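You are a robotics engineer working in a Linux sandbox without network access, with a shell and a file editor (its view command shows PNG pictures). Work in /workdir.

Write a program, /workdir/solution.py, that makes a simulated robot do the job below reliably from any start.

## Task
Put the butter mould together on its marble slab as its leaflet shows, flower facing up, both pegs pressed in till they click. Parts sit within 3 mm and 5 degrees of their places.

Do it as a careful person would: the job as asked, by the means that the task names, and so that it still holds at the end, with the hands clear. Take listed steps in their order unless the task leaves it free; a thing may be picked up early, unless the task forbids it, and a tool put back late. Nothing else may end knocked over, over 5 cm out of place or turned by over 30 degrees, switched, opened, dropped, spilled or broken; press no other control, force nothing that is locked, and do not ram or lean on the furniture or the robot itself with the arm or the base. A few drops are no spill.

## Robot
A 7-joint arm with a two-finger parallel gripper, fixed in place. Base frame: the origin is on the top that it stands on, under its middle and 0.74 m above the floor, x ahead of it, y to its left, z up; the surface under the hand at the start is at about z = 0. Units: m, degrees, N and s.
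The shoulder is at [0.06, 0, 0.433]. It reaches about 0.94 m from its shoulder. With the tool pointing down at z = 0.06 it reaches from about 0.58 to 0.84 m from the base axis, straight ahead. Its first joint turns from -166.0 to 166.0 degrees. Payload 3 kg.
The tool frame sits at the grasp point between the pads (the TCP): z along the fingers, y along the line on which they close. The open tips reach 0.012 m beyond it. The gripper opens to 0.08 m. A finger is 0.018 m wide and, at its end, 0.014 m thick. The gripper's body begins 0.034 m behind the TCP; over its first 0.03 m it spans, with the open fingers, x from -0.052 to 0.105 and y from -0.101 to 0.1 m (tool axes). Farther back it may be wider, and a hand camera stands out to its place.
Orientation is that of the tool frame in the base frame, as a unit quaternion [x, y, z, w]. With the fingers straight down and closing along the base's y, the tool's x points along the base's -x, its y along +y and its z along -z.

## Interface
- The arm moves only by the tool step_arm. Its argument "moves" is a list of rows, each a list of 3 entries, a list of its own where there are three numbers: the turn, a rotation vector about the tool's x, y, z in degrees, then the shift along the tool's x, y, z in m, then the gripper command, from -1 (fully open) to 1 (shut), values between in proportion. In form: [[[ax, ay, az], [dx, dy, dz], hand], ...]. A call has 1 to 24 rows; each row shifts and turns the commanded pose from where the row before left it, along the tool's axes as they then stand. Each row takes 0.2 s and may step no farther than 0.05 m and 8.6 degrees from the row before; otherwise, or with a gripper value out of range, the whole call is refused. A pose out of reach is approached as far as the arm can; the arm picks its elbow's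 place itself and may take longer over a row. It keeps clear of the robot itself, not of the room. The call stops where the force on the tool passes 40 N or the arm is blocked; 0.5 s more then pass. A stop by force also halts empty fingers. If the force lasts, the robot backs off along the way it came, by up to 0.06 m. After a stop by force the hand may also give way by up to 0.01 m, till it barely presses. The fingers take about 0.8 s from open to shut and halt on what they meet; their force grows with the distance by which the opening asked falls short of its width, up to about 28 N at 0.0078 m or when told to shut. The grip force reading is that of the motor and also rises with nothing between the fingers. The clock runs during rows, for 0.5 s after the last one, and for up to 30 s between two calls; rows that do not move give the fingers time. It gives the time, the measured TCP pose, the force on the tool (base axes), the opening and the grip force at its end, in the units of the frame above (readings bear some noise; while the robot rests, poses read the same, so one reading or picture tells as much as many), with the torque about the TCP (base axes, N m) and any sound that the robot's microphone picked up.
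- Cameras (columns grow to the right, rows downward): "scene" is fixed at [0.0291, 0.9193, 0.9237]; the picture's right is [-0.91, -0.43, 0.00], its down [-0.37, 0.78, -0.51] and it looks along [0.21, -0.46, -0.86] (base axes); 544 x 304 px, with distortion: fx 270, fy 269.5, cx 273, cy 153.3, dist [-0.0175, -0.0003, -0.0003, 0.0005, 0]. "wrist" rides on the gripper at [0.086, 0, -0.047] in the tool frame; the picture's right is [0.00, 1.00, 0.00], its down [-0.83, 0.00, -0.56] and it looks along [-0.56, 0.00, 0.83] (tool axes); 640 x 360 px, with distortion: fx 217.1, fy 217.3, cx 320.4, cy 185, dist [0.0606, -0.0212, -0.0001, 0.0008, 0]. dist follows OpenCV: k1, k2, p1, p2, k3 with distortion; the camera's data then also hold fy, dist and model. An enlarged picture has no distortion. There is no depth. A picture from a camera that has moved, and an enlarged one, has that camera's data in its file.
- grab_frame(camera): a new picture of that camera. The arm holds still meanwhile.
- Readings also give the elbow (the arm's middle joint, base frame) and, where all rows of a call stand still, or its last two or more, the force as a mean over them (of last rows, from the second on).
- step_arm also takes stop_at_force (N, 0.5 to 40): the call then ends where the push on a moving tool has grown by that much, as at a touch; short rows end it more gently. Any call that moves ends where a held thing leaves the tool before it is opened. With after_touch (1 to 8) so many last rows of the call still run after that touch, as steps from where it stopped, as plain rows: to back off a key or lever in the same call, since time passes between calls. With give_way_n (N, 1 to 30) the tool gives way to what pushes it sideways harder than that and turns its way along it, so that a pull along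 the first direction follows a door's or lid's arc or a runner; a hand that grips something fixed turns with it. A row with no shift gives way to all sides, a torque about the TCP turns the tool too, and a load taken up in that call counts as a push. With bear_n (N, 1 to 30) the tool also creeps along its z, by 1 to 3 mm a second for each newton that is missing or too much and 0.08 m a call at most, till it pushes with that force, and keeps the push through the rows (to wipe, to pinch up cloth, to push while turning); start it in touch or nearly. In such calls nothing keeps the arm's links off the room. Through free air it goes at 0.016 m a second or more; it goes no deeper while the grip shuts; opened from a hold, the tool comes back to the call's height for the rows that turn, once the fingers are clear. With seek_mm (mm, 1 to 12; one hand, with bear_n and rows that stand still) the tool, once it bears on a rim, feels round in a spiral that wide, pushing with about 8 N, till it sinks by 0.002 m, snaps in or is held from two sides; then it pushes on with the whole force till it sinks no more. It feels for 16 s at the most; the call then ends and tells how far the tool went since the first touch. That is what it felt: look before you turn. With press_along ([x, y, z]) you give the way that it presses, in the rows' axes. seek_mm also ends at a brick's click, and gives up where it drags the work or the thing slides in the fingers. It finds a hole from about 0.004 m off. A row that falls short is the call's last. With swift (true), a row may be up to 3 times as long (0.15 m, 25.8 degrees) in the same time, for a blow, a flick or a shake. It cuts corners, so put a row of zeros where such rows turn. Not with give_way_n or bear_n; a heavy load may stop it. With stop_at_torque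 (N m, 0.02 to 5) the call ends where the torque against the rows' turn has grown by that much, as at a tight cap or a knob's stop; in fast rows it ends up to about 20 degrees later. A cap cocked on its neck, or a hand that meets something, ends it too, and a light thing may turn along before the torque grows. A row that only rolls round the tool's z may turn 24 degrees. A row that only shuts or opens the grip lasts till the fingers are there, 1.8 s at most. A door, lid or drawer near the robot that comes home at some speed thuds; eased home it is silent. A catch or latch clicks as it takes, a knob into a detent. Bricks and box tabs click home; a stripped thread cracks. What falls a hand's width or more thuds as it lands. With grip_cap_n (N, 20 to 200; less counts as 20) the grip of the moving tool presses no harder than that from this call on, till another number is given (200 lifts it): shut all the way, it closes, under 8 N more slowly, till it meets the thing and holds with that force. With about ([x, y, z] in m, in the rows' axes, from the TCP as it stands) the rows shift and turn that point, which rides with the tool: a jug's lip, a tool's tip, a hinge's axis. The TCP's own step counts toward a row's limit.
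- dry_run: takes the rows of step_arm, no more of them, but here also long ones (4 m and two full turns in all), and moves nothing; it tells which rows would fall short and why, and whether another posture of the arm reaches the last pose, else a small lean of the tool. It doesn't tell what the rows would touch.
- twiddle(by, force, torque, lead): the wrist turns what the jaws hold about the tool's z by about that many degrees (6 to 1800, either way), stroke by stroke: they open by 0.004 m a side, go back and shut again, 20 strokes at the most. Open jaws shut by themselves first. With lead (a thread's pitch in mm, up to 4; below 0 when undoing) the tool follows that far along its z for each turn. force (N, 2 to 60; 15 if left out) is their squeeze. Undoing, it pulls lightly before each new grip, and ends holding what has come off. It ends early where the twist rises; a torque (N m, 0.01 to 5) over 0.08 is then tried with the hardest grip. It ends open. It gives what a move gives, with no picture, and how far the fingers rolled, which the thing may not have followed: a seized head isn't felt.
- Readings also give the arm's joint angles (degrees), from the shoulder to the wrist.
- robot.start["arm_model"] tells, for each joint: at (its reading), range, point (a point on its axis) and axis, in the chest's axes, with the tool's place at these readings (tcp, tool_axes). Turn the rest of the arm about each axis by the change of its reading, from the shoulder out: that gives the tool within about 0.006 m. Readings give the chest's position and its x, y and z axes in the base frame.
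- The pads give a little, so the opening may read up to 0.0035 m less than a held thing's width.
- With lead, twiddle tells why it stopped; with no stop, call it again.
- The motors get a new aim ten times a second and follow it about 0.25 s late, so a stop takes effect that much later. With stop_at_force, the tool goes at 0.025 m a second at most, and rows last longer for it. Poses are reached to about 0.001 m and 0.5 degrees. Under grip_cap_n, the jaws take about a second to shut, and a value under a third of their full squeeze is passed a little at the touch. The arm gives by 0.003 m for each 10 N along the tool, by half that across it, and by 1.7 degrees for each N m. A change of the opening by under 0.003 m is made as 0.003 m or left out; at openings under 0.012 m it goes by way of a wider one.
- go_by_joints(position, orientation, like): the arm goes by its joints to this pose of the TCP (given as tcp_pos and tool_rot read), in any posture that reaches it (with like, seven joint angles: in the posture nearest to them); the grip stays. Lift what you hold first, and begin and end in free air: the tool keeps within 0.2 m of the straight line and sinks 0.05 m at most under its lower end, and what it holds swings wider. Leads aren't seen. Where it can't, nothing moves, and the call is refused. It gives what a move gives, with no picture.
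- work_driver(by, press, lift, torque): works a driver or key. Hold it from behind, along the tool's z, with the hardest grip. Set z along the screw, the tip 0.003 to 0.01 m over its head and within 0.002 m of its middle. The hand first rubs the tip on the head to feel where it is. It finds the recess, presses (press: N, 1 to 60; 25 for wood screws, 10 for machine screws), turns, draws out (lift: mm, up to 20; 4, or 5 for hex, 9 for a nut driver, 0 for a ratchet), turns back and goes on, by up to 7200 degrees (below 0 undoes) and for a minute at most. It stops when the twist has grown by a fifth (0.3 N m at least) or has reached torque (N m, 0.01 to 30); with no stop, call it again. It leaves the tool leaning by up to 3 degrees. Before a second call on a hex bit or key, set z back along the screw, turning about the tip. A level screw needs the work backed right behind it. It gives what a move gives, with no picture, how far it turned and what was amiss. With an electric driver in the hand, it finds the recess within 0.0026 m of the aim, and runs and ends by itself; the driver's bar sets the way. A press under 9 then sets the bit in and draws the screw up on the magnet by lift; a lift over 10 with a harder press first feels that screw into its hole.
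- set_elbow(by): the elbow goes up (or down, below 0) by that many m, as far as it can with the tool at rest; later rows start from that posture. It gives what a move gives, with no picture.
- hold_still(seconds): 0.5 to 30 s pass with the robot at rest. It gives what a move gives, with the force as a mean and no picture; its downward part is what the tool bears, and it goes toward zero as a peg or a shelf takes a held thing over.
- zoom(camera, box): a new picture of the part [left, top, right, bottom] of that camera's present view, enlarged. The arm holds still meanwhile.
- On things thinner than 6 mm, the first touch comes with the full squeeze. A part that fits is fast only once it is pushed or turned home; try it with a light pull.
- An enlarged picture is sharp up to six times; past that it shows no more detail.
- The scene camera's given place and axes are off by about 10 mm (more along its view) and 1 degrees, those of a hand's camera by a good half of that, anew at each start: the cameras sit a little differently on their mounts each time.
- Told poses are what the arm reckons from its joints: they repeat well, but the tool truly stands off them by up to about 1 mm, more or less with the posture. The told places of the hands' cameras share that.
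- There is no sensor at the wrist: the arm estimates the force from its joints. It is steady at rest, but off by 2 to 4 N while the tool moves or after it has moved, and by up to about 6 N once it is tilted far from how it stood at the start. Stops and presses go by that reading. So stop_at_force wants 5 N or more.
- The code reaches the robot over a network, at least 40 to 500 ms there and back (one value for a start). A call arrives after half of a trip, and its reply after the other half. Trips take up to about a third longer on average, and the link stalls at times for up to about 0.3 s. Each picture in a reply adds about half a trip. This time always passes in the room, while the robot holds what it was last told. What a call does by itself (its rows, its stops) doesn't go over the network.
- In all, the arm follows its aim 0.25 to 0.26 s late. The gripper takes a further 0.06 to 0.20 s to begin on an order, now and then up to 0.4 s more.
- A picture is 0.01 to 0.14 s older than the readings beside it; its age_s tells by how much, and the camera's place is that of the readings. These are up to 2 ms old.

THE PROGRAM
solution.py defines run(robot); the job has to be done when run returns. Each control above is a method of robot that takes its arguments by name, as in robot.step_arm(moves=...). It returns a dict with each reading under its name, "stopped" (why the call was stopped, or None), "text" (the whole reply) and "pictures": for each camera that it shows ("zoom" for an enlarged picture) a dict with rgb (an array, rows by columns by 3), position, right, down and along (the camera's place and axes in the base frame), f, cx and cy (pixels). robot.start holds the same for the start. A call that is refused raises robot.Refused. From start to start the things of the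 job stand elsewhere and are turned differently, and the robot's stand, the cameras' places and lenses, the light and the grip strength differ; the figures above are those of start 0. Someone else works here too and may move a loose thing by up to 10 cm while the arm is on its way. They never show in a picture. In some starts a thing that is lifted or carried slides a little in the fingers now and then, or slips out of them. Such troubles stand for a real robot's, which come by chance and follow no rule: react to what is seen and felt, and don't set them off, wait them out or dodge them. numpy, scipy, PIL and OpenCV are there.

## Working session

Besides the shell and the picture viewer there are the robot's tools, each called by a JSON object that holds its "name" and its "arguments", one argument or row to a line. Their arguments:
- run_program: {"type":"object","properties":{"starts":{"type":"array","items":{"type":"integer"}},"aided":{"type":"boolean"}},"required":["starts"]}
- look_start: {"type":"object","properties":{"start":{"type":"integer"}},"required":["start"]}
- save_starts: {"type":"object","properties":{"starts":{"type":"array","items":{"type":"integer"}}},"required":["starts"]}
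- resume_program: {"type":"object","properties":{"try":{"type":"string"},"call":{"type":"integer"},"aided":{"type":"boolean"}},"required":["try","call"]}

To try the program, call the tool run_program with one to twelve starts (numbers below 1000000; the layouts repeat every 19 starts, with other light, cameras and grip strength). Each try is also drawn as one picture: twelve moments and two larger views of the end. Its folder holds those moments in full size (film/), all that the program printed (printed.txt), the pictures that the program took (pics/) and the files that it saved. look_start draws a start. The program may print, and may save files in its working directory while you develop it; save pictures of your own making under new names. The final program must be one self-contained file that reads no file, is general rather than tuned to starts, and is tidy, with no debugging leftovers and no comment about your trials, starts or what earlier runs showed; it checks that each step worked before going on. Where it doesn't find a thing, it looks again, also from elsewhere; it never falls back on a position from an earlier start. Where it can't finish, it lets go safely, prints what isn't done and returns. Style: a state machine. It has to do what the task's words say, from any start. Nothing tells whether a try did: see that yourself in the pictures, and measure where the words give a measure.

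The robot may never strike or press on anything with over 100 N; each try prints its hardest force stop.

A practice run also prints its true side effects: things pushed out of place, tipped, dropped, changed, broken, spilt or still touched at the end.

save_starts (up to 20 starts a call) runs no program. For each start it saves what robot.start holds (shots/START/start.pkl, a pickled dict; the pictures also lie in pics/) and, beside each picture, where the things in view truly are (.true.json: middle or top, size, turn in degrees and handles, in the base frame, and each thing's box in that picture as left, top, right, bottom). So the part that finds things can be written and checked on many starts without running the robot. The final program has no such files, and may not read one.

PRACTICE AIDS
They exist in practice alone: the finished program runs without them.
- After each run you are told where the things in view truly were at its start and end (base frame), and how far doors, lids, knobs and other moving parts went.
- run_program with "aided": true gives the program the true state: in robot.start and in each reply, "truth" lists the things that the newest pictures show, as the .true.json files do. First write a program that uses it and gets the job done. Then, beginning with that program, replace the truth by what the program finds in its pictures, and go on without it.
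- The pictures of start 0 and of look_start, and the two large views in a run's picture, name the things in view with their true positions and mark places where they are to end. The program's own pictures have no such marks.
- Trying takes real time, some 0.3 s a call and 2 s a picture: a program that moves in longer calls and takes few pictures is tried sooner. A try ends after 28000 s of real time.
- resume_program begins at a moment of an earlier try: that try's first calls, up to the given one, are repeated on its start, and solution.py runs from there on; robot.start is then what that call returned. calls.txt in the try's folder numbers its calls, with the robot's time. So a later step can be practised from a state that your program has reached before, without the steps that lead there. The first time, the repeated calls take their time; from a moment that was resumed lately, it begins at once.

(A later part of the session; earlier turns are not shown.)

```bash
cd /workdir; cat src/d_vision_find.py; cat src/g_plan.py
```

```text
# ---------------------------------------------------------------------------- finding of things

class Hull:
    """A grid of the cells of space that have a given colour in all pictures that show them."""

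    def __init__(self, views, colour, low, high, cell):
        self.low, self.cell = np.array(low, float), cell
        self.points = np.stack(np.meshgrid(*(np.arange(a, b, cell) for a, b in zip(low, high)), indexing='ij'), -1)
        agreeing, self.seeing = np.zeros((2,) + self.points.shape[:3], np.float32)
        for view in views:
            pixels = np.array([view.project(layer) for layer in self.points], np.float32)
            fits, trust = view.colour(colour)
            weight = sampled(trust, pixels) * view.shows(pixels, 0)
            agreeing += weight * sampled(cv2.dilate(fits, np.ones((3, 3))), pixels)
            self.seeing += weight
        self.share = agreeing / (self.seeing + 1e-3)
        self.filled = ramp(self.share, .55, .95) * ramp(self.seeing, .5, 1.5)

    def holds(self, thing):
        """The share of a thing that lies in filled cells."""
        cells = np.round((carry(thing.pose, thing.shape.core) - self.low) / self.cell).astype(int)
        return self.filled[tuple(np.clip(cells, 0, np.array(self.filled.shape) - 1).T)].mean()

    def remove(self, thing, margin=3.):
        near = np.linalg.norm(self.points - thing.centre, axis=-1) < np.linalg.norm(thing.shape.size) + margin
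        near &= self.filled > 0
        self.filled[near] *= thing.shape.depth(carry(inverse(thing.pose), self.points[near])) > margin

    def lumps(self, spot):
        """The filled cells, in groups that hang together, those nearest to a spot first."""
        count, labels = cv2.connectedComponents((self.filled.max(2) > .5).astype(np.uint8))
        lumps = [self.points[(labels == label)[..., None] & (self.filled > .5)] for label in range(1, count)]
        return sorted((cells for cells in lumps if len(cells) > 25), key=lambda cells: np.linalg.norm(cells - spot, axis=1).min())

    def guesses(self, shape, count):
        """The likeliest poses of a shape that stands upright; a part is taken to stand on a tray."""
        margin, foot = int(np.linalg.norm(shape.size) * .8 / self.cell) + 5, 6 * bool(shape.pinches)
        filled = np.pad(self.filled, margin)
        strides = np.array(filled.strides) // filled.itemsize
        layer = int(np.clip((foot + shape.centre[2] - self.low[2]) / self.cell, 0, self.filled.shape[2] - 1))
        cells = np.argwhere(cv2.dilate(self.filled[..., layer], np.ones((3, 3))) > .5)
        index = (np.column_stack([cells, np.zeros(len(cells), int)]) + margin) @ strides
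        heights = shape.rind[:, 2] + foot
        rind = shape.rind[(heights > 0) & (heights < self.points[..., 2].max() + self.cell)][:140]
        scores, poses = [], []
        for yaw in range(0, 360 if shape is LEAFLET else 1 if shape.round else 180, 6):
            pose = spin(yaw * Z) @ shift(*foot * Z - shape.centre * (1, 1, 0))
            steps = (np.round((carry(pose, points) - self.low * Z) / self.cell).astype(int) for points in (shape.core, rind))
            inside, outside = (filled.ravel()[index[:, None] + step @ strides].mean(1) for step in steps)
            score = inside ** 2 - .7 * outside
            for i in np.argsort(-score)[:60]:
                scores.append(score[i])
                poses.append(shift(*self.low[:2] + self.cell * cells[i]) @ pose)
        scores, poses, chosen = np.array(scores), np.array(poses), []
        while len(chosen) < count and scores.max(initial=0) > .1:
            chosen.append(poses[scores.argmax()])
            distance, angle = misfit(shape, poses, chosen[-1])
            scores[(distance < 2 * rough_doubt(shape)[0]) & (angle < 13)] = 0
        return [pose @ spin(turn * Z) for pose in chosen for turn in ((0, 180) if len(shape.symmetries) == 1 else (0,))]


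def tumbled(shape, cells, views, votes, count):
    """The poses, turned anyhow, in which a shape best covers the stray wood round some cells in the pictures."""
    random = np.random.default_rng(0)
    appeal = np.exp(sum(sampled(wood, view.project(cells)) for view, wood in zip(views, votes)) * 2.)
    middles, turned = random.choice(cells, 2000, p=appeal / appeal.sum()), Rotation.random(2000, random)
    for spread in (12, 8, 5, 3, 2, 1):
        poses = twisted(np.hstack([middles - turned.apply(shape.centre), turned.as_rotvec(degrees=True)]))
        points = carry(poses, shape.skin)
        scores = -ramp(points[..., 2], 0, -6).sum(1)
        for view, wood in zip(views, votes):
            facing = turned.apply(unit(view.camera[:3, 3] - middles), inverse=True) @ shape.outwards.T
            pixels = view.project(points)
            scores += (np.maximum(facing, 0) * sampled(wood, pixels) * view.shows(pixels)).sum(1)
        best = []
        while len(best) < (3 * spread + count):
            best.append(scores.argmax())
            distance, angle = misfit(shape, poses, poses[best[-1]])
            scores[(distance < 12) & (angle < 20)] -= 1e3
        parents = np.repeat(best, 40)
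        noise = random.normal(0, spread, (len(parents), 6)) * (np.arange(len(parents)) % 40 > 0)[:, None]
        middles, turned = middles[parents] + noise[:, :3] / 2, Rotation.from_rotvec(noise[:, 3:], degrees=True) * turned[parents]
    return list(poses[best[:count]])


def rough_doubt(shape):
    """The doubt about the pose of a thing that has only been guessed."""
    return np.array([*[5 + shape.size.max() / 25] * 2, *((3, 2.5, 2.5) if shape.pinches else (1, .2, .2)), 5])


def misfit(shape, poses, other):
    """How far poses of a shape are from another, as a distance and an angle, allowing for its symmetry."""
    steps = inverse(other) @ poses
    distance = np.linalg.norm(steps[..., :3, :3] @ shape.centre + steps[..., :3, 3] - shape.centre, axis=-1)
    cosine = (np.einsum('...ij,kji->...k', steps[..., :3, :3], shape.symmetries[:, :3, :3]).max(-1) - 1) / 2
    return distance, np.degrees(np.arccos(np.clip(steps[..., 2, 2] if shape.round else cosine, -1, 1)))


def showing(views, thing, count=4):
    """The pictures that show a part best; for a big thing, all of them."""
    if not thing.shape.pinches:
        return views
    points = carry(thing.pose, thing.shape.core)
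    worth = np.array([view.shows(view.project(points)).mean() ** 2 * view.sharpness(thing.centre) for view in views])
    return [views[i] for i in np.argsort(-worth)[:count] if worth[i] >= .25 * worth.max()]


def examine(thing, views, others, doubt, fitter=locate):
    """A thing at the pose that fits the pictures best, and that fit."""
    fit = fitter([thing], showing(views, thing), others, shift(*thing.centre), doubt)
    return Thing(thing.shape, fit.motion @ thing.pose, fit.support), fit


def groove_evidence(views, others, pose):
    """How well strong edges bear out the grooves of a long board in this pose."""
    evidence = 0
    for view in views:
        points, normals, _ = view.outline([Thing(LONG_BOARD, pose)], others, 2)
        at_groove = np.abs(np.abs(carry(inverse(pose), points)[:, 0]) - 60) < 6.6
        misses, contrasts = view.nearest_edges(view.project(points[at_groove]), normals[at_groove], 2)
        evidence += (ramp(contrasts, .03, .15) * ramp(np.abs(misses), 1.4, .7) - .45).sum()
    return evidence


def settled(thing, views, others):
    """The best fit among the ways in which a thing may fill the same box: as found, level or, given several sides, askew."""
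    shape, middle = thing.shape, shift(z=thing.shape.size[2] / 2)
    flips = [middle @ spin(180 * axis) @ inverse(middle) for axis in (X, Y, Z)]
    poses = [thing.pose] + [thing.pose @ flip for flip in flips if misfit(shape, flip, np.eye(4))[1] > 45]
    ups = np.concatenate([shape.symmetries[:, :3, :3] @ stance[2, :3] for stance in shape.stances])
    for pose in list(poses):
        up = min(ups @ pose[:3, :3].T, key=slant)
        if 1 < slant(up) < 15:
            poses.append(shift(*thing.centre) @ spin(swing(up, Z)) @ shift(*-thing.centre) @ pose)
    fits = [examine(Thing(shape, pose), views, others, rough_doubt(shape), refine) for pose in poses]
    expected_up = 6 * Z if len(views) > 1 else 20 * thing.pose[:3, 2]
    best, fit = max(fits, key=lambda found: found[1].evidence + expected_up @ found[0].pose[:3, 2])
    if len(views) > 1:
        askew, other = examine(best, views, others, np.array([3, 3, 4, 12, 12, 3.]))
        if other.evidence > max(fit.evidence + 12, fit.evidence * 1.1):
            best = askew
    if shape is LONG_BOARD:
        best.pose = max(best.pose, best.pose @ spin(180 * Z), key=partial(groove_evidence, views, others))
    return best


def right_way_round(board, views, others):
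    """A short board is nearly square, so its outline is tried both ways round; in doubt it is taken to be upright."""
    fits = [examine(Thing(PLAIN_BOARD, board.pose @ shift(z=35) @ spin(turn * Y) @ shift(z=-35)), views, others,
                    np.array([3, 3, 3, 2, 2, 2.]))[0] for turn in (0, 90)]
    best = max(fits, key=lambda fit: fit.support + .04 * abs(fit.pose[2, 2]))
    return board if best is fits[0] else examine(Thing(SHORT_BOARD, best.pose), views, others, np.ones(6), refine)[0]


def shaft_goes_on(view, pixel, axes):
    """Whether a peg's shaft has the same hue and sides beyond a pixel as before it; the axes are a mm along and across."""
    before, beyond = (np.log(sampled(view.image, pixel + grid(steps, (-1, 0, 1)) @ axes).mean(0) + 6)
                      for steps in ((-3, -2), (2, 3)))
    tints = [unit(light[::2] - light[1] - view.eye.cast[::2]) for light in (before, beyond)]
    sides = pixel + grid((-4, -3, -2, 2, 3, 4), (-4, 4)) @ axes
    places, contrasts = view.nearest_edges(sides, np.tile(unit(axes[1]), (12, 1)), 1.2 * np.linalg.norm(axes[1]))
    in_line = (np.abs(places.reshape(6, 2) - np.median(places.reshape(6, 2)[:3], 0)) < 2.5) & (contrasts.reshape(6, 2) > .015)
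    return tints[0] @ tints[1] > .94 and beyond[1] > before[1] - .7 and in_line[3:].sum() > 3


def leaned(peg, view):
    """A held peg, leaned between the pads so that its tip lies at the first change of colour that is not just a shadow."""
    scale, (top, tip) = view.sharpness(peg.pose[:3, 3]), view.project(carry(peg.pose, [55 * Z, 0 * Z]))
    along = unit(tip - top)
    axes = scale * np.array([along, along[::-1] * (-1, 1)])
    head = ((view.project(carry(peg.pose, PEG.corners[PEG.corners[:, 2] > 80])) - top) @ along).max()
    steps = np.arange(max(0, head + 2 * scale), max(head, np.linalg.norm(tip - top)) + 25 * scale, .25)
    pixels = top + steps[:, None] * along
    light = np.log(sampled(view.image, pixels[:, None] + grid((-1, 0, 1)) * axes[1]).mean(1) + 12)
    change = light[20:] - light[:-20]
    brighter = change.mean(1)
    strength = np.linalg.norm(change - brighter[:, None], axis=1) + .12 * np.abs(brighter)
    peaks = 11 + np.flatnonzero((strength[:-2] > min(.12, .6 * strength.max())) & (strength[:-2] >= strength[2:]))
    end = next((steps[peak] for peak in peaks if not shaft_goes_on(view, pixels[peak], axes)), None)
    if end is None:
        return peg
    leans = view.tool @ twisted(np.arange(-20, 20, .05)[:, None] * np.eye(6)[4]) @ inverse(view.tool) @ peg.pose
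    ends = ((view.project(carry(leans, PEG.corners[PEG.corners[:, 2] < 2])) - top) @ along).max(1)
    return Thing(PEG, leans[np.abs(ends - end).argmin()])


def overlap(thing, others):
    """The share of a thing that lies within others, apart from the stands."""
    core = carry(thing.pose, thing.shape.core)
    return sum((other.shape.depth(carry(inverse(other.pose), core)) < -1.5).mean()
               for other in others if other.shape not in (RAILS, HOLDER))


def strayness(points, views, votes):
    """For each point, the share of the pictures that show stray wood there."""
    places = [view.project(points) for view in views]
    return sum(np.maximum(sampled(wood, pixels), 0) * view.shows(pixels)
               for view, wood, pixels in zip(views, votes, places)) / len(views)


def stray_share(thing, views, votes):
    return np.mean(strayness(carry(thing.pose, thing.shape.core), views, votes))


def recognise(wanted, hull, views, known, guesses, least, votes=()):
    """Things of the wanted shapes that a hull holds and that edges of their own in the pictures bear out so well.

    Few edges do only for a thing that also accounts for stray wood.
    """
    def merit(thing, fit):
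        return fit.evidence + 40 * stray_share(thing, views, votes)

    wanted, found, views = list(wanted), [], [view.beyond(known) for view in views]
    while wanted:
        missing = len(wanted)
        fits = [examine(Thing(shape, pose), views, known + found, rough_doubt(shape))
                for shape in dict.fromkeys(wanted) for pose in guesses(shape)]
        for thing, _ in sorted(fits, key=lambda pair: merit(*pair), reverse=True):
            share, others = .6 if thing.shape.pinches else .3, known + found
            if thing.shape in wanted and thing.support > least and hull.holds(thing) > share and overlap(thing, others) < .2:
                _, fit = examine(thing, views, others, np.ones(6), refine)
                if fit.support > least and merit(thing, fit) > 30:
                    wanted.remove(thing.shape)
                    found.append(thing)
                    hull.remove(thing)
                    views = [view.beyond([thing]) for view in views]
                    votes = [wood * view.clear_of(thing.boxes) for view, wood in zip(views, votes)]
        if len(wanted) == missing:
            break
    return found


# --------------------------------------------------------------------------------------- grasps

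STAND_OFF = 65.
TAKING_SPARE, LEAST_SPARE = 22., 9.


def hand_boxes(opening):
    return PALM + fingers(min(opening, FULL_OPENING))


@dataclass
class Holds:
    """Ways of holding a part: the tool's poses in the part's frame, the widths there and how insecure each is."""
    poses: np.ndarray
    widths: np.ndarray
    costs: np.ndarray

    def with_another(self, pose, width):
        return Holds(np.append(self.poses, [pose], 0), np.append(self.widths, width), np.append(self.costs, 0))


@cache
def holds_of(shape):
    def depths(poses, points):
        return shape.depth(points @ poses[:, :3, :3].transpose(0, 2, 1) + poses[:, None, :3, 3])

    kept = []
    for pinch in shape.pinches:
        along = X if abs(pinch.axis[2]) > .5 else Z
        frame = np.eye(4)
        frame[:3, :3] = np.column_stack([np.cross(pinch.axis, along), pinch.axis, along])
        poses = np.array([shift(*place) @ frame @ spin(angle * Y) @ spin(roll * Z)
                          for place in pinch.places for angle in range(0, 360, 10) for roll in (0, 180)])
        poses = poses[PALM.clearance(poses, shape.boxes) > 4]
        inner = min(pinch.width + LEAST_SPARE, FULL_OPENING) / 2
        poses = poses[depths(poses, grid((-9, 0, 9), both_ways(inner), range(12, -60, -8))).min(1) > .5]
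        pads = [grid(np.linspace(-8, 8, 7), [side], np.linspace(-7, 11, 10)) for side in both_ways(pinch.width / 2 - 1.5)]
        contact = np.min([ramp(depths(poses, pad), 1, -1).mean(1) for pad in pads], 0)
        contact /= contact.max()
        kept += [(pose, pinch.width, 2.5 * (1 - share) ** 2) for pose, share in zip(poses, contact) if share > .17]
    return Holds(*map(np.array, zip(*kept)))


def hand_costs(part, holds, obstacles, spare):
    """How awkward each way of holding a part is where it stands; infinite where the hand has no room."""
    tools = part.pose @ holds.poses
    tilt, slope = np.degrees(np.arccos(np.clip(-tools[:, 2, 2], -1, 1))), np.degrees(np.arcsin(np.clip(tools[:, 2, 1], -1, 1)))
    lever = np.linalg.norm((tools[:, :3, 3] - part.centre)[:, :2], axis=1)
    costs = holds.costs / 2 + (tilt / 45) ** 2 + (slope / 20) ** 2 + (lever / 60) ** 2 * (.2 + part.shape.volume / 1e5)
    costs[(tilt > 92) | (np.abs(slope) > 50)] = np.inf
    for width in np.unique(holds.widths):
        narrow, wide = (fingers(min(width + extra, FULL_OPENING)) for extra in (LEAST_SPARE, spare))
        for boxes, least, ample, fine in ((narrow, .9, .9, np.inf), (PALM, 2.5, 14, np.inf), (wide, .9, 3, 1.5)):
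            for back in (0, STAND_OFF / 2):
                index = np.flatnonzero((holds.widths == width) & np.isfinite(costs))
                gap = boxes.clearance(tools[index] @ shift(z=-back), obstacles, ample)
                costs[index] += np.where(gap < least, fine, .4 * ramp(gap, ample + 1e-6, least) * (ample > least))
    return costs


def ways_off(tool, rise):
    """The two ways by which the hand comes to a part or leaves it: straight up, and back along the fingers."""
    return [rise * Z, -STAND_OFF * tool[:3, 2]]


def arm_cost(tool, ways, obstacles):
    """How awkward it is for the arm to take a pose of the tool, follow some straight ways from it and rise from there."""
    joints, cost = posture(tool, ways)
    if np.isinf(cost):
        return cost
    forearm, wrist, _ = link_frames(joints)[-3:]
    gap = min(FOREARM_BOXES.clearance(forearm, obstacles).min(), WRIST_BOXES.clearance(wrist, obstacles).min())
    above = np.array([shift(*way + rise * Z) @ tool for way in ways for rise in (0, 40, 80)])
    return np.inf if gap < 5 or PALM.clearance(above, obstacles).min() < 2 else cost + ramp(gap, 25, 5)


@dataclass
class Goal:
    """Where a part is let go: its pose, and the place in the mould that it then drops into, by so much."""
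    pose: np.ndarray
    place: Thing = None
    drop: float = 0.

    @property
    def gates(self):
        return [gate - self.drop for gate in self.place.shape.gates]

    @property
    def hover(self):
        """How far above it the part is well clear."""
        return self.gates[0] + 5 if self.place else 15.


@dataclass
class Transfer:
    part: Thing
    hold: np.ndarray
    width: float
    goal: Goal
    cost: float


def stop_costs(stop, part, holds, obstacles):
    """How awkward each hold is for a part at a stop. At the mould the camera should also see the part's foot."""
    costs = hand_costs(Thing(part.shape, stop.pose), holds, obstacles, LEAST_SPARE if stop.place else TAKING_SPARE)
    if stop.place:
        lenses = (shift(z=stop.hover) @ stop.pose @ holds.poses @ CAMERA_IN_TOOL)[np.isfinite(costs), :3, 3]
        costs[np.isfinite(costs)] += hidden(lenses, stop.pose[:3, 3] + (10 - stop.drop) * Z, [obstacles.planes()])
        if part.shape is PEG:
            lenses = (holds.poses @ CAMERA_IN_TOOL)[:, :3, 3]
            costs += 4 * ramp(np.linalg.norm(lenses[:, :2], axis=1) / np.maximum(lenses[:, 2], 1), .25, .15)
        costs += stop.drop / 6 + apart(part.pose, stop.pose)[1] / 180
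    return costs


def plan_transfer(starts, goals, rests, obstacles, shunned, held=None):
    """The first leg of the easiest way to bring a part from one of some starts to a goal, if need be by way of rests.

    Until a promising way needs it, the cost of the arm's posture is guessed from similar poses. None if there is no way.
    """
    shape, middling, regrip = starts[0].shape, .7, 3.
    holds = holds_of(shape).with_another(held.hold, held.width) if held else holds_of(shape)
    stops = [*(Goal(part.pose) for part in starts), *goals, *rests]
    first_goal, first_rest = len(starts), len(starts) + len(goals)
    costs, guesses = np.array([stop_costs(stop, starts[0], holds, obstacles) for stop in stops]) + middling, {}
    kinds, checked = np.zeros(costs.shape, int), np.zeros(costs.shape, bool)
    for stop, row, kind in zip(stops, np.isfinite(costs), kinds):
        kind[row] = ((stop.pose @ holds.poses[row])[:, :3] / (.2, .2, .2, 70)).round().reshape(-1, 12) @ 7 ** np.arange(12)
    if held:
        costs[0, :-1], costs[0, -1], checked[0, -1] = np.inf, 0, True
    for _ in range(1000):
        values = np.repeat([np.inf, 0, np.inf], [len(starts), len(goals), len(rests)])
        for _ in range(4 if rests else 1):
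            onward = (costs + values[:, None]).min(0)
            values[first_rest:] = regrip + (costs[first_rest:] + onward).min(1)
        totals = (costs[:first_goal] + onward).min(1)
        steps, here = [], totals.argmin()
        if np.isinf(totals[here]):
            break
        while values[here]:
            hold = (costs[here] + onward).argmin()
            steps += [(here, hold), (here := (costs[:, hold] + values).argmin(), hold)]
        unchecked = [step for step in steps if not checked[step]]
        if not unchecked:
            (start, hold), (there, _) = steps[:2]
            total = sum(costs[step] for step in steps)
            return Transfer(starts[start], holds.poses[hold], holds.widths[hold], stops[there], total)
        for step in unchecked:
            tool, guess = stops[step[0]].pose @ holds.poses[step[1]], guesses.get(kinds[step], middling)
            cost = arm_cost(tool, ways_off(tool, max(50, stops[step[0]].hover + 15)), obstacles)
            costs[step] += cost - guess + 2.5 * sum(max(apart(tool, other)) < 17 for other in shunned)
            checked[step] = True
            if np.isfinite(guess):
                guesses[kinds[step]] = cost + .01 if guess > 6 else min(cost + .01, guess + 6)
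                costs[(kinds == kinds[step]) & ~checked & np.isfinite(costs)] += guesses[kinds[step]] - guess
    return None


def seat_goals(scene, places):
    return [Goal(shift(z=drop) @ scene.slab.pose @ place.pose @ symmetry, place, drop)
            for place in places for symmetry in place.shape.symmetries for drop in place.shape.drops]


def rest_goals(scene, part):
    """Where a part may be put aside steadily on a free spot."""
    return [Goal(shift(*spot) @ spin((azimuth(spot) + yaw) * Z) @ stance)
            for spot in scene.free_spots(part) for stance in part.shape.stances for yaw in range(0, 360, 45)]


def fingertips_on(point, obstacles, way=0 * Z):
    """The easiest pose of the tool in which the shut fingertips bear on a point from above and can go a way; or None."""
    best, least = None, np.inf
    for lean in (0, 10, 20, 30, 45):
        tools = np.array([hand_pose(point, yaw, pitch) @ shift(9 * np.sign(pitch), 0, -12)
                          for yaw in range(0, 360, 15) for pitch in both_ways(lean)])
        for place in (0 * Z, way / 2, way, 20 * Z, 40 * Z, 70 * Z, 110 * Z):
            there = shift(*place) @ tools
            tools = tools[(PALM.clearance(there, obstacles) > 6) & (fingers(0).clearance(there, obstacles) > -2)]
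        for tool in tools if lean / 8 < least else ():
            cost = arm_cost(tool, [40 * Z, way], obstacles) + lean / 8
            if cost < least:
                best, least = tool, cost
    return best


def tops_of(part):
    """Points on top of a part that lies more or less flat, its middle first."""
    _, width, length = (part.pose[:3, :3] * part.shape.size).T[part.shape.size.argsort()]
    offsets = [0 * Z, *(share * length for share in (.2, -.2, .35, -.35)), .3 * width, -.3 * width]
    rays = [part.centre + offset + grid([0], [0], np.arange(20, -10, -.5)) for offset in offsets]
    depths = [part.shape.depth(carry(inverse(part.pose), ray)) for ray in rays]
    return [ray[np.argmax(depth < .5)] for ray, depth in zip(rays, depths) if depth[0] > 0 > depth.min()]


def plan_drag(part, goals, rests, obstacles, shunned):
    """How to drag a part by the fingertips to where it can be taken. None if there is no way."""
    ways = [length * towards(angle) for length in (45, 85) for angle in range(0, 360, 20)]
    paths = [np.array([shift(*share * way + 4 * Z) @ part.pose for share in (.25, .5, .75, 1)]) for way in ways]
    ends = [Thing(part.shape, shift(*way) @ part.pose) for way, path in zip(ways, paths)
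            if part.shape.boxes.clearance(path, obstacles).min() > 1]
    for _ in range(4):
        then = ends and tops_of(part) and plan_transfer(ends, goals, rests, obstacles, shunned)
        if not then:
            break
        for top in tops_of(part):
            tool = fingertips_on(top, obstacles, (then.part.pose - part.pose)[:3, 3])
            if tool is not None:
                return Transfer(part, inverse(part.pose) @ tool, 0, Goal(then.part.pose), then.cost)
        ends = [end for end in ends if apart(end.pose, then.part.pose)[0] > 42]
    return None
```

```bash
cd /workdir; cat src/f_scene.py; cat src/c_arm.py
```

```text
# ---------------------------------------------------------------------------------------- scene

FENCE = Boxes.around([block((40, 400), 1500, (0, 1200))])
STANDS = {PEG: HOLDER, LONG_BOARD: RAILS, SHORT_BOARD: RAILS}


def overview(views, colour, cell, height):
    """The hull of a colour over all that the arm can reach."""
    return Hull(views, colour, (-300, -950, 4), (1000, 950, height), cell)


def without_specks(mask):
    return cv2.morphologyEx(mask.astype(np.uint8), cv2.MORPH_OPEN, np.ones((5, 5)))


class Scene:
    """What is known about the table and the things on it. The places of the mould are in the slab's frame."""

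    def __init__(self):
        self.places = [Thing(shape, seat) for shape, seats in STEPS for seat in seats]
        self.slab, self.filled, self.unpressed, self.loose, self.fixtures, self.fences = None, [], [], [], [], []
        self.unknown = Boxes.around([block(1200, 1200, (0, 280))])
        self.ground = self.table = self.bare = None

    @property
    def empty(self):
        return [place for place in self.places if place not in self.filled]

    @property
    def missing(self):
        """The shapes of the parts that have not been found."""
        shapes = [place.shape for place in self.empty]
        for part in self.loose:
            with suppress(ValueError):
                shapes.remove(part.shape)
        return shapes

    def in_place(self, place):
        return Thing(place.shape, self.slab.pose @ place.pose)

    @property
    def next_places(self):
        """The empty places of the present step of the leaflet."""
        return [place for place in self.empty if place.shape is self.empty[0].shape]

    def on_slab(self, part):
        return Boxes.around([block(100, 42, (24, 200))]).clearance(self.slab.pose[None], part.boxes)[0] < 0

    @property
    def litter(self):
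        return list(filter(self.on_slab, self.loose))

    def covers(self, part):
        """The loose parts that are in the way as a part is lifted."""
        way = np.array([shift(z=rise) @ part.pose for rise in (10, 20, 35)])
        return [other for other in self.loose if other is not part and part.shape.boxes.clearance(way, other.boxes).min() < -3]

    def neighbours(self, part):
        """The loose parts that may hinder the hand at a part, the nearest first; pegs are the last to be moved."""
        far = {other: np.linalg.norm(other.centre - part.centre) for other in self.loose if other is not part}
        return sorted((other for other in far if far[other] < 200), key=lambda other: far[other] + 100 * other.shape.round)

    def uncovered(self, parts):
        """Those parts that lie free, or else those that have to go first to free them."""
        for _ in STEPS:
            free = [part for part in parts if not self.covers(part)]
            if free or not parts:
                return free
            parts = self.covers(parts[0])
        return parts

    def rests_on(self, upper, lower):
        """Whether the part of one place keeps that of another from being taken out."""
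        later = self.places.index(upper) > self.places.index(lower) and upper.shape is not lower.shape
        return later and (lower.shape not in (YOKE, PEG) or apart(upper.pose, lower.pose)[0] < 60)

    def locked(self, place):
        """Whether a peg that has clicked holds the part of a place fast."""
        return any(other.shape is PEG and other not in self.unpressed and (other is place or self.rests_on(other, place))
                   for other in self.filled)

    def vacate(self, place):
        """Takes a place as empty, and all that rests on its part as loose."""
        upper = [other for other in self.filled if self.rests_on(other, place)]
        self.loose += map(self.in_place, upper)
        self.filled, self.unpressed = ([other for other in places if other not in (place, *upper)]
                                       for places in (self.filled, self.unpressed))

    def mould(self, without=None):
        return [self.slab, *(self.in_place(place) for place in self.filled if place is not without)] if self.slab else []

    def around(self, *without):
        """The things that are not part of the mould."""
        return [thing for thing in self.fixtures + self.loose if thing not in without]

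    def things(self, *without):
        return self.mould() + self.around(*without)

    def obstacles(self, *without):
        return sum((thing.boxes for thing in self.things(*without)), FIXED + self.unknown)

    def count(self, shape):
        return sum(thing.shape is shape for thing in self.fixtures)

    def find_slab(self, views):
        """Finds the slab with what is on it in wide pictures, each taken alone, as the camera's mount may not be known yet."""
        guesses = overview(views, 'white', 8, 60).guesses(SLAB, 5)
        fits = []
        for pose in (guess @ half for guess in guesses for half in SLAB.symmetries[:1 + bool(self.filled)]):
            mould = [Thing(SLAB, pose), *(Thing(place.shape, pose @ place.pose) for place in self.filled)]
            fits += [(pose, locate(mould, [view], [], shift(*mould[0].centre), np.array([12, 12, 7, .6, .6, 5])))
                     for view in views if view.shows(view.project(mould[0].centre), 30)]
        fits = [(pose, fit) for pose, fit in fits if fit.support > .55]
        if not fits:
            raise SlabLost('the slab was not found')
        pose, fit = max(fits, key=lambda pair: pair[1].evidence)
        self.slab = Thing(SLAB, fit.motion @ pose)

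    def find_fixtures(self, views):
        for shape, number, cell, height in ((LEAFLET, 1, 16, 320), (TRAY, 2, 6, 9)):
            if self.count(shape) < number:
                hull = overview(views, shape.colour, cell, height)
                for thing in self.fixtures:
                    hull.remove(thing)
                wanted = [shape] * (number - self.count(shape))
                self.fixtures += recognise(wanted, hull, views, self.things(), partial(hull.guesses, count=4 + 2 * number), .5)

    def map_table(self, views):
        """Finds the table's top, the bare part of it, and what stands on it besides the known things.

        What is beyond its far edges is not known, so they get fences.
        """
        green, blue = (overview(views, colour, 10, 5) for colour in ('green', 'blue'))
        self.ground, self.bare = green.points[:, :, 0], green.filled[..., 0] > .7
        _, patches, sizes, _ = cv2.connectedComponentsWithStats(without_specks(self.bare))
        areas = sizes[:, cv2.CC_STAT_AREA] * (np.arange(len(sizes)) > 0)
        points = np.concatenate([self.ground[areas[patches] > areas.max() / 10],
                                 *(carry(thing.pose, thing.shape.corners) for thing in self.things())])
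        middle, size, yaw = cv2.minAreaRect(points[:, :2].astype(np.float32))
        self.table = shift(*middle) @ spin(yaw * Z), np.array(size) / 2
        edges = [self.table[0] @ spin(90 * side * Z) @ shift(size[side % 2] / 2) for side in range(4)]
        self.fences = [FENCE.moved(edge) for edge in edges if inverse(edge)[0, 3] < -350]
        odd = self.on_table(self.ground, 0) & ((green.share + blue.share < .3) & (green.seeing > 1))[..., 0]
        odd = without_specks(odd)[::3, ::3] > 0
        height = 120 if self.count(LEAFLET) else 280
        cells = np.array([shift(x, y, height / 2) for x, y, _ in self.ground[::3, ::3][odd]]).reshape(-1, 4, 4)
        self.unknown = Boxes(cells, np.tile((20, 20, height / 2), (len(cells), 1)))
        self.explain()

    def room_at(self, points, *without):
        """How far places on the table are from the known things and the robot's stand."""
        known = sum((thing.boxes for thing in self.things(*without)), STAND)
        posts = np.array([shift(*point[:2]) for point in points]).reshape(-1, 4, 4)
        return Boxes.around([block(1, 1, (1, 120))]).clearance(posts, known, 160)

    def explain(self):
        """Drops those unknown obstacles that have turned out to be known things."""
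        still = self.room_at(self.unknown.poses[:, :3, 3]) > 45
        self.unknown = Boxes(self.unknown.poses[still], self.unknown.halves[still])

    def on_table(self, points, inset):
        pose, half = self.table
        return (np.abs(carry(inverse(pose), points)[..., :2]) < half - inset).all(-1)

    def stray_wood(self, hull, margin):
        """Leaves in a hull only what is over the open table and is none of the known things."""
        beside_stand = np.abs(hull.points - STAND.poses[0, :3, 3]) > STAND.halves[0] + margin
        hull.filled *= self.on_table(hull.points, 2 * margin) & beside_stand[..., :2].any(-1)
        for thing in self.things():
            if thing.shape.colour != 'blue':
                hull.remove(thing, margin if thing.shape is not LEAFLET else 15)
        return hull

    def wood_spots(self, views):
        """The places where the pictures show wood that is not accounted for: first those in the open and near the slab."""
        wood, spots = self.stray_wood(overview(views, 'wood', 10, 35), 12).filled.max(2), []
        open_table = KDTree(self.unknown.poses[:, :2, 3]).query(self.ground[..., :2])[0] > 45
        for region in (open_table, ~open_table):
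            amount = cv2.GaussianBlur(wood * region, (0, 0), 6)
            peaks = self.ground[(amount == cv2.dilate(amount, np.ones((21, 21)))) & (amount > .006)]
            spots += sorted(peaks, key=lambda spot: np.linalg.norm(spot - self.slab.centre))
        return spots

    def note_stand(self, part):
        """Until the first part is placed, a board or peg that is upright on a tray shows where its stand is."""
        stand = STANDS.get(part.shape)
        in_stand = stand and slant(part.pose[:3, 2]) < 5 and abs(part.pose[2, 3] - 8) < 3 and not self.filled
        if in_stand and all(apart(other.pose, part.pose)[0] > 20 for other in self.fixtures if other.shape is stand):
            self.fixtures.append(Thing(stand, part.pose.copy()))

    def stray_pixels(self, view, expected):
        """For each pixel, 1 for wood that is none of the known things or an expected part, -1 for no wood, 0 if in doubt.

        The marble takes on the colour of the wood beside it, so it counts for little, as do the unknown things.
        """
        wood, trust = view.colour('wood')
        known = sum((thing.boxes for thing in self.things() if thing.shape.pinches or thing.shape is LEAFLET), STAND)
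        stray = view.clear_of(known) * self.on_table(view.ground, 0) * (.25 + .75 * view.clear_of(self.slab.boxes + self.unknown))
        stray = np.max([stray, *(1 - view.clear_of(part.boxes) for part in expected)], 0)
        return trust * (wood * stray + (wood - 1) * view.clear_of(STAND))

    def find_parts(self, views, spot, thorough):
        """Finds anew the parts round a spot. Where there are too many of a kind, those that fit best are kept."""
        former = [part for part in self.loose if np.linalg.norm((part.centre - spot)[:2]) < 170]
        self.loose = [part for part in self.loose if part not in former]
        hull = self.stray_wood(Hull(views, 'wood', (*spot[:2] - 240, 2), (*spot[:2] + 240, 150), 4), 3)
        wanted, on_mould = [place.shape for place in self.empty], [part for part in former if self.on_slab(part)]

        def standing(shape):
            return [part.pose for part in former if part.shape is shape] + hull.guesses(shape, 4 + 2 * wanted.count(shape))

        def anyhow(shape):
            lumps = [cells for cells in hull.lumps(spot) if (strayness(cells, views, votes) > .2).sum() > 25]
            fallen = [Thing(shape, pose) for cells in lumps[:3] for pose in tumbled(shape, cells, views, votes, 12)]
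            fallen = [part for part in on_mould + fallen if part.shape is shape and stray_share(part, views, votes) > .2]
            doubt = np.array([4, 4, 4, 7, 7, 7.])
            return standing(shape) + [examine(part, views, self.things(), doubt)[0].pose for part in fallen]

        for guesses, least in ((standing, .72), (anyhow, .6)) if thorough else ((standing, .6),):
            votes = [self.stray_pixels(view, on_mould) for view in views]
            found = recognise(wanted if guesses is standing else self.missing, hull, views, self.things(), guesses, least, votes)
            for part in found:
                others = self.things() + [other for other in found if other is not part]
                part.pose = part.shape.squared(settled(part, views, others).pose)
                if part.shape is SHORT_BOARD:
                    part.pose = right_way_round(part, views, others).pose
                part.pose[2, 3] -= min(0, carry(part.pose, part.shape.corners)[:, 2].min())
                self.note_stand(part)
            parts = sorted(self.loose + found, key=lambda part: -part.support)
            self.loose = [part for shape in dict.fromkeys(wanted)
                          for part in [part for part in parts if part.shape is shape][:wanted.count(shape)]]
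        self.explain()

    def free_spots(self, part):
        """A few bare places, well within reach, where a part may be put down."""
        points = self.ground[::2, ::2][self.bare[::2, ::2]] * (1, 1, 0)
        room = cv2.distanceTransform(self.bare.astype(np.uint8), cv2.DIST_L2, 5)[::2, ::2][self.bare[::2, ::2]] * 10
        room = np.minimum(room + 20, self.room_at(points, part))
        merit = (room - .5 * np.abs(np.linalg.norm((points - SHOULDER)[:, :2], axis=1) - 480)
                 - .1 * np.linalg.norm(points - part.centre, axis=1))
        merit[room < 45 + part.shape.size.max() / 4] = -np.inf
        spots = []
        while len(spots) < 3 and merit.max(initial=-np.inf) > -np.inf:
            spots.append(points[merit.argmax()])
            merit[np.linalg.norm(points - spots[-1], axis=1) < 130] = -np.inf
        return spots


# ------------------------------------------------------------------------------------------ arm

CAMERA_IN_TOOL = shift(86, 0, -47.7) @ spin(-34.2 * Y) @ spin(90 * Z)
FULL_OPENING = 80.
# Of the gap between the aim and the pose reached, a share outlasts a move, and so does all beyond the arm's play.
LASTING_SHARE, PLAY = .35, .45
PALM = Boxes.around([block(19, 101, (-62, -35)), block(25, 102, (-108, -62)), block(38, 98, (-150, -108)),
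                     block(46, 46, (-165, -108)), block((-53, -26), 18, (-82, -42)),
                     block((72, 106), 16, (-74, -38)), block((26, 80), 8, (-102, -58))])
WRIST_BOXES = Boxes.around([block((-132, 48), 54, (-80, 50))])
FOREARM_BOXES = Boxes.around([block(52, (40, 128), (-130, 52)), block(55, (-55, 95), (-260, -100))])
STAND = (Boxes.around([block((-200, 150), (-120, 220), (70, 100)), block((-95, 60), 85, (100, 240)),
                       block((-185, -115), (135, 205), (100, 1200))])
         + pillar(122, (0, 70)) + pillar(72, (100, 200)).moved(shift(60)) + pillar(57, (200, 490)).moved(shift(60)))
FIXED = STAND + Boxes.around([block(1500, 1500, (-50, 0))])


def fingers(opening):
    inner = opening / 2
    return Boxes.around(mirrored(block(9, (inner, inner + 14), (-8, 12)),
                                 block(10.5, (inner + 2, inner + 26), (-34, -8)), axis=Y))


def camera_pose(picture):
    pose = shift(*np.multiply(picture['position'], 1e3))
    pose[:3, :3] = Rotation.from_matrix(np.transpose([picture[axis] for axis in ('right', 'down', 'along')])).as_matrix()
    return pose


class Arm:
    """Moves the tool and keeps track of the pose that it was last told to take. Poses are those of the pictures."""

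    def __init__(self, robot):
        self.robot, self.command, self.loaded, self.clicked = robot, -1., False, False
        tool = camera_pose(robot.start['pictures']['wrist']) @ inverse(CAMERA_IN_TOOL)
        self.offset = tool[:3, 3] - np.multiply(robot.start['tcp_pos'], 1e3)
        self.read(robot.start)
        self.aim = self.pose

    def read(self, reading):
        self.pose = shift(*np.multiply(reading['tcp_pos'], 1e3) + self.offset)
        self.pose[:3, :3] = Rotation.from_quat(reading['tool_rot']).as_matrix()
        self.joints = np.array(reading['joint angles'], float)
        self.opening = reading['gripper_width'] * 1e3
        self.clicked |= 'snap' in str(reading.get('heard'))
        self.stopped = reading['stopped'] or ''
        short = any('out of reach' in key for key in reading)
        if self.stopped or short:
            self.aim = self.pose
        if self.loaded and ('left the tool' in self.stopped or self.opening < 5):
            self.loaded = False
            raise Slipped('the part slipped out of the fingers')
        if short and not self.stopped:
            raise NoWay('the arm falls short of a pose')

    def rows(self, poses, pace, turn):
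        rows, here = [], self.aim
        for goal in poses:
            start, (far, angle) = here, apart(here, goal)
            count = max(1, math.ceil(far / pace), math.ceil(angle / turn))
            for i in range(count):
                there = between(start, goal, (i + 1) / count)
                step = inverse(here) @ there
                rows.append([turn_of(step).tolist(), (step[:3, 3] / 1e3).tolist(), self.command])
                here = there
        return rows

    def follow(self, poses, pace=45., **options):
        """Goes through these poses in straight lines; tells whether it got to the last."""
        rows = self.rows(poses, pace, 8.4)
        for first in range(0, len(rows), 24):
            self.read(self.robot.step_arm(moves=rows[first:first + 24], **options))
            if self.stopped:
                return False
        self.aim = poses[-1]
        return True

    def move(self, pose, pace=20.):
        """Goes straight to a pose through free air, unless it is there already."""
        far, angle = apart(self.aim, pose)
        if (far > 2.5 or angle > 1) and not self.follow([pose], pace):
            raise Upset('the arm was stopped on its way')

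    def feel_to(self, pose, force, pace=3.):
        """Goes slowly to a pose unless it meets this force; tells how far short it ends."""
        lasting = max(LASTING_SHARE, 1 - PLAY / (apart(self.aim, self.pose)[0] + 1e-6))
        start, goal = self.aim, between(pose, pose @ inverse(self.pose) @ self.aim, lasting)
        if not self.follow([goal], pace, stop_at_force=force) and "row's line" in self.stopped:
            way = (goal - start)[:3, 3]
            self.aim = between(start, goal, np.clip((self.pose - start)[:3, 3] @ way / (way @ way + 1e-6), 0, 1))
        return np.linalg.norm(pose[:3, 3] - self.pose[:3, 3])

    def reaches(self, pose):
        """Whether the robot itself finds the straight way to a pose within its reach."""
        return 'fall short' not in self.robot.dry_run(moves=self.rows([pose], 4000, 360))['text']

    def take_posture(self, joints):
        """Turns the joints to these angles; where the robot refuses that, the tool is led the same way."""
        way = link_frames(np.linspace(self.joints, joints, 7))[-1][1:]
        try:
            self.read(self.robot.go_by_joints(
                position=((way[-1, :3, 3] - self.offset) / 1e3).tolist(),
                orientation=Rotation.from_matrix(way[-1, :3, :3]).as_quat().tolist(), like=joints.tolist()))
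            self.aim = between(way[-1], self.pose, bool(self.stopped))
        except self.robot.Refused:
            self.follow(way)
        if self.stopped:
            raise Upset('the arm was stopped on its way')

    def set_jaws(self, opening):
        self.command = float(np.clip(1 - 2 * opening / FULL_OPENING, -1, 1))
        self.read(self.robot.step_arm(moves=[[[0, 0, 0], [0, 0, 0], self.command]]))
```

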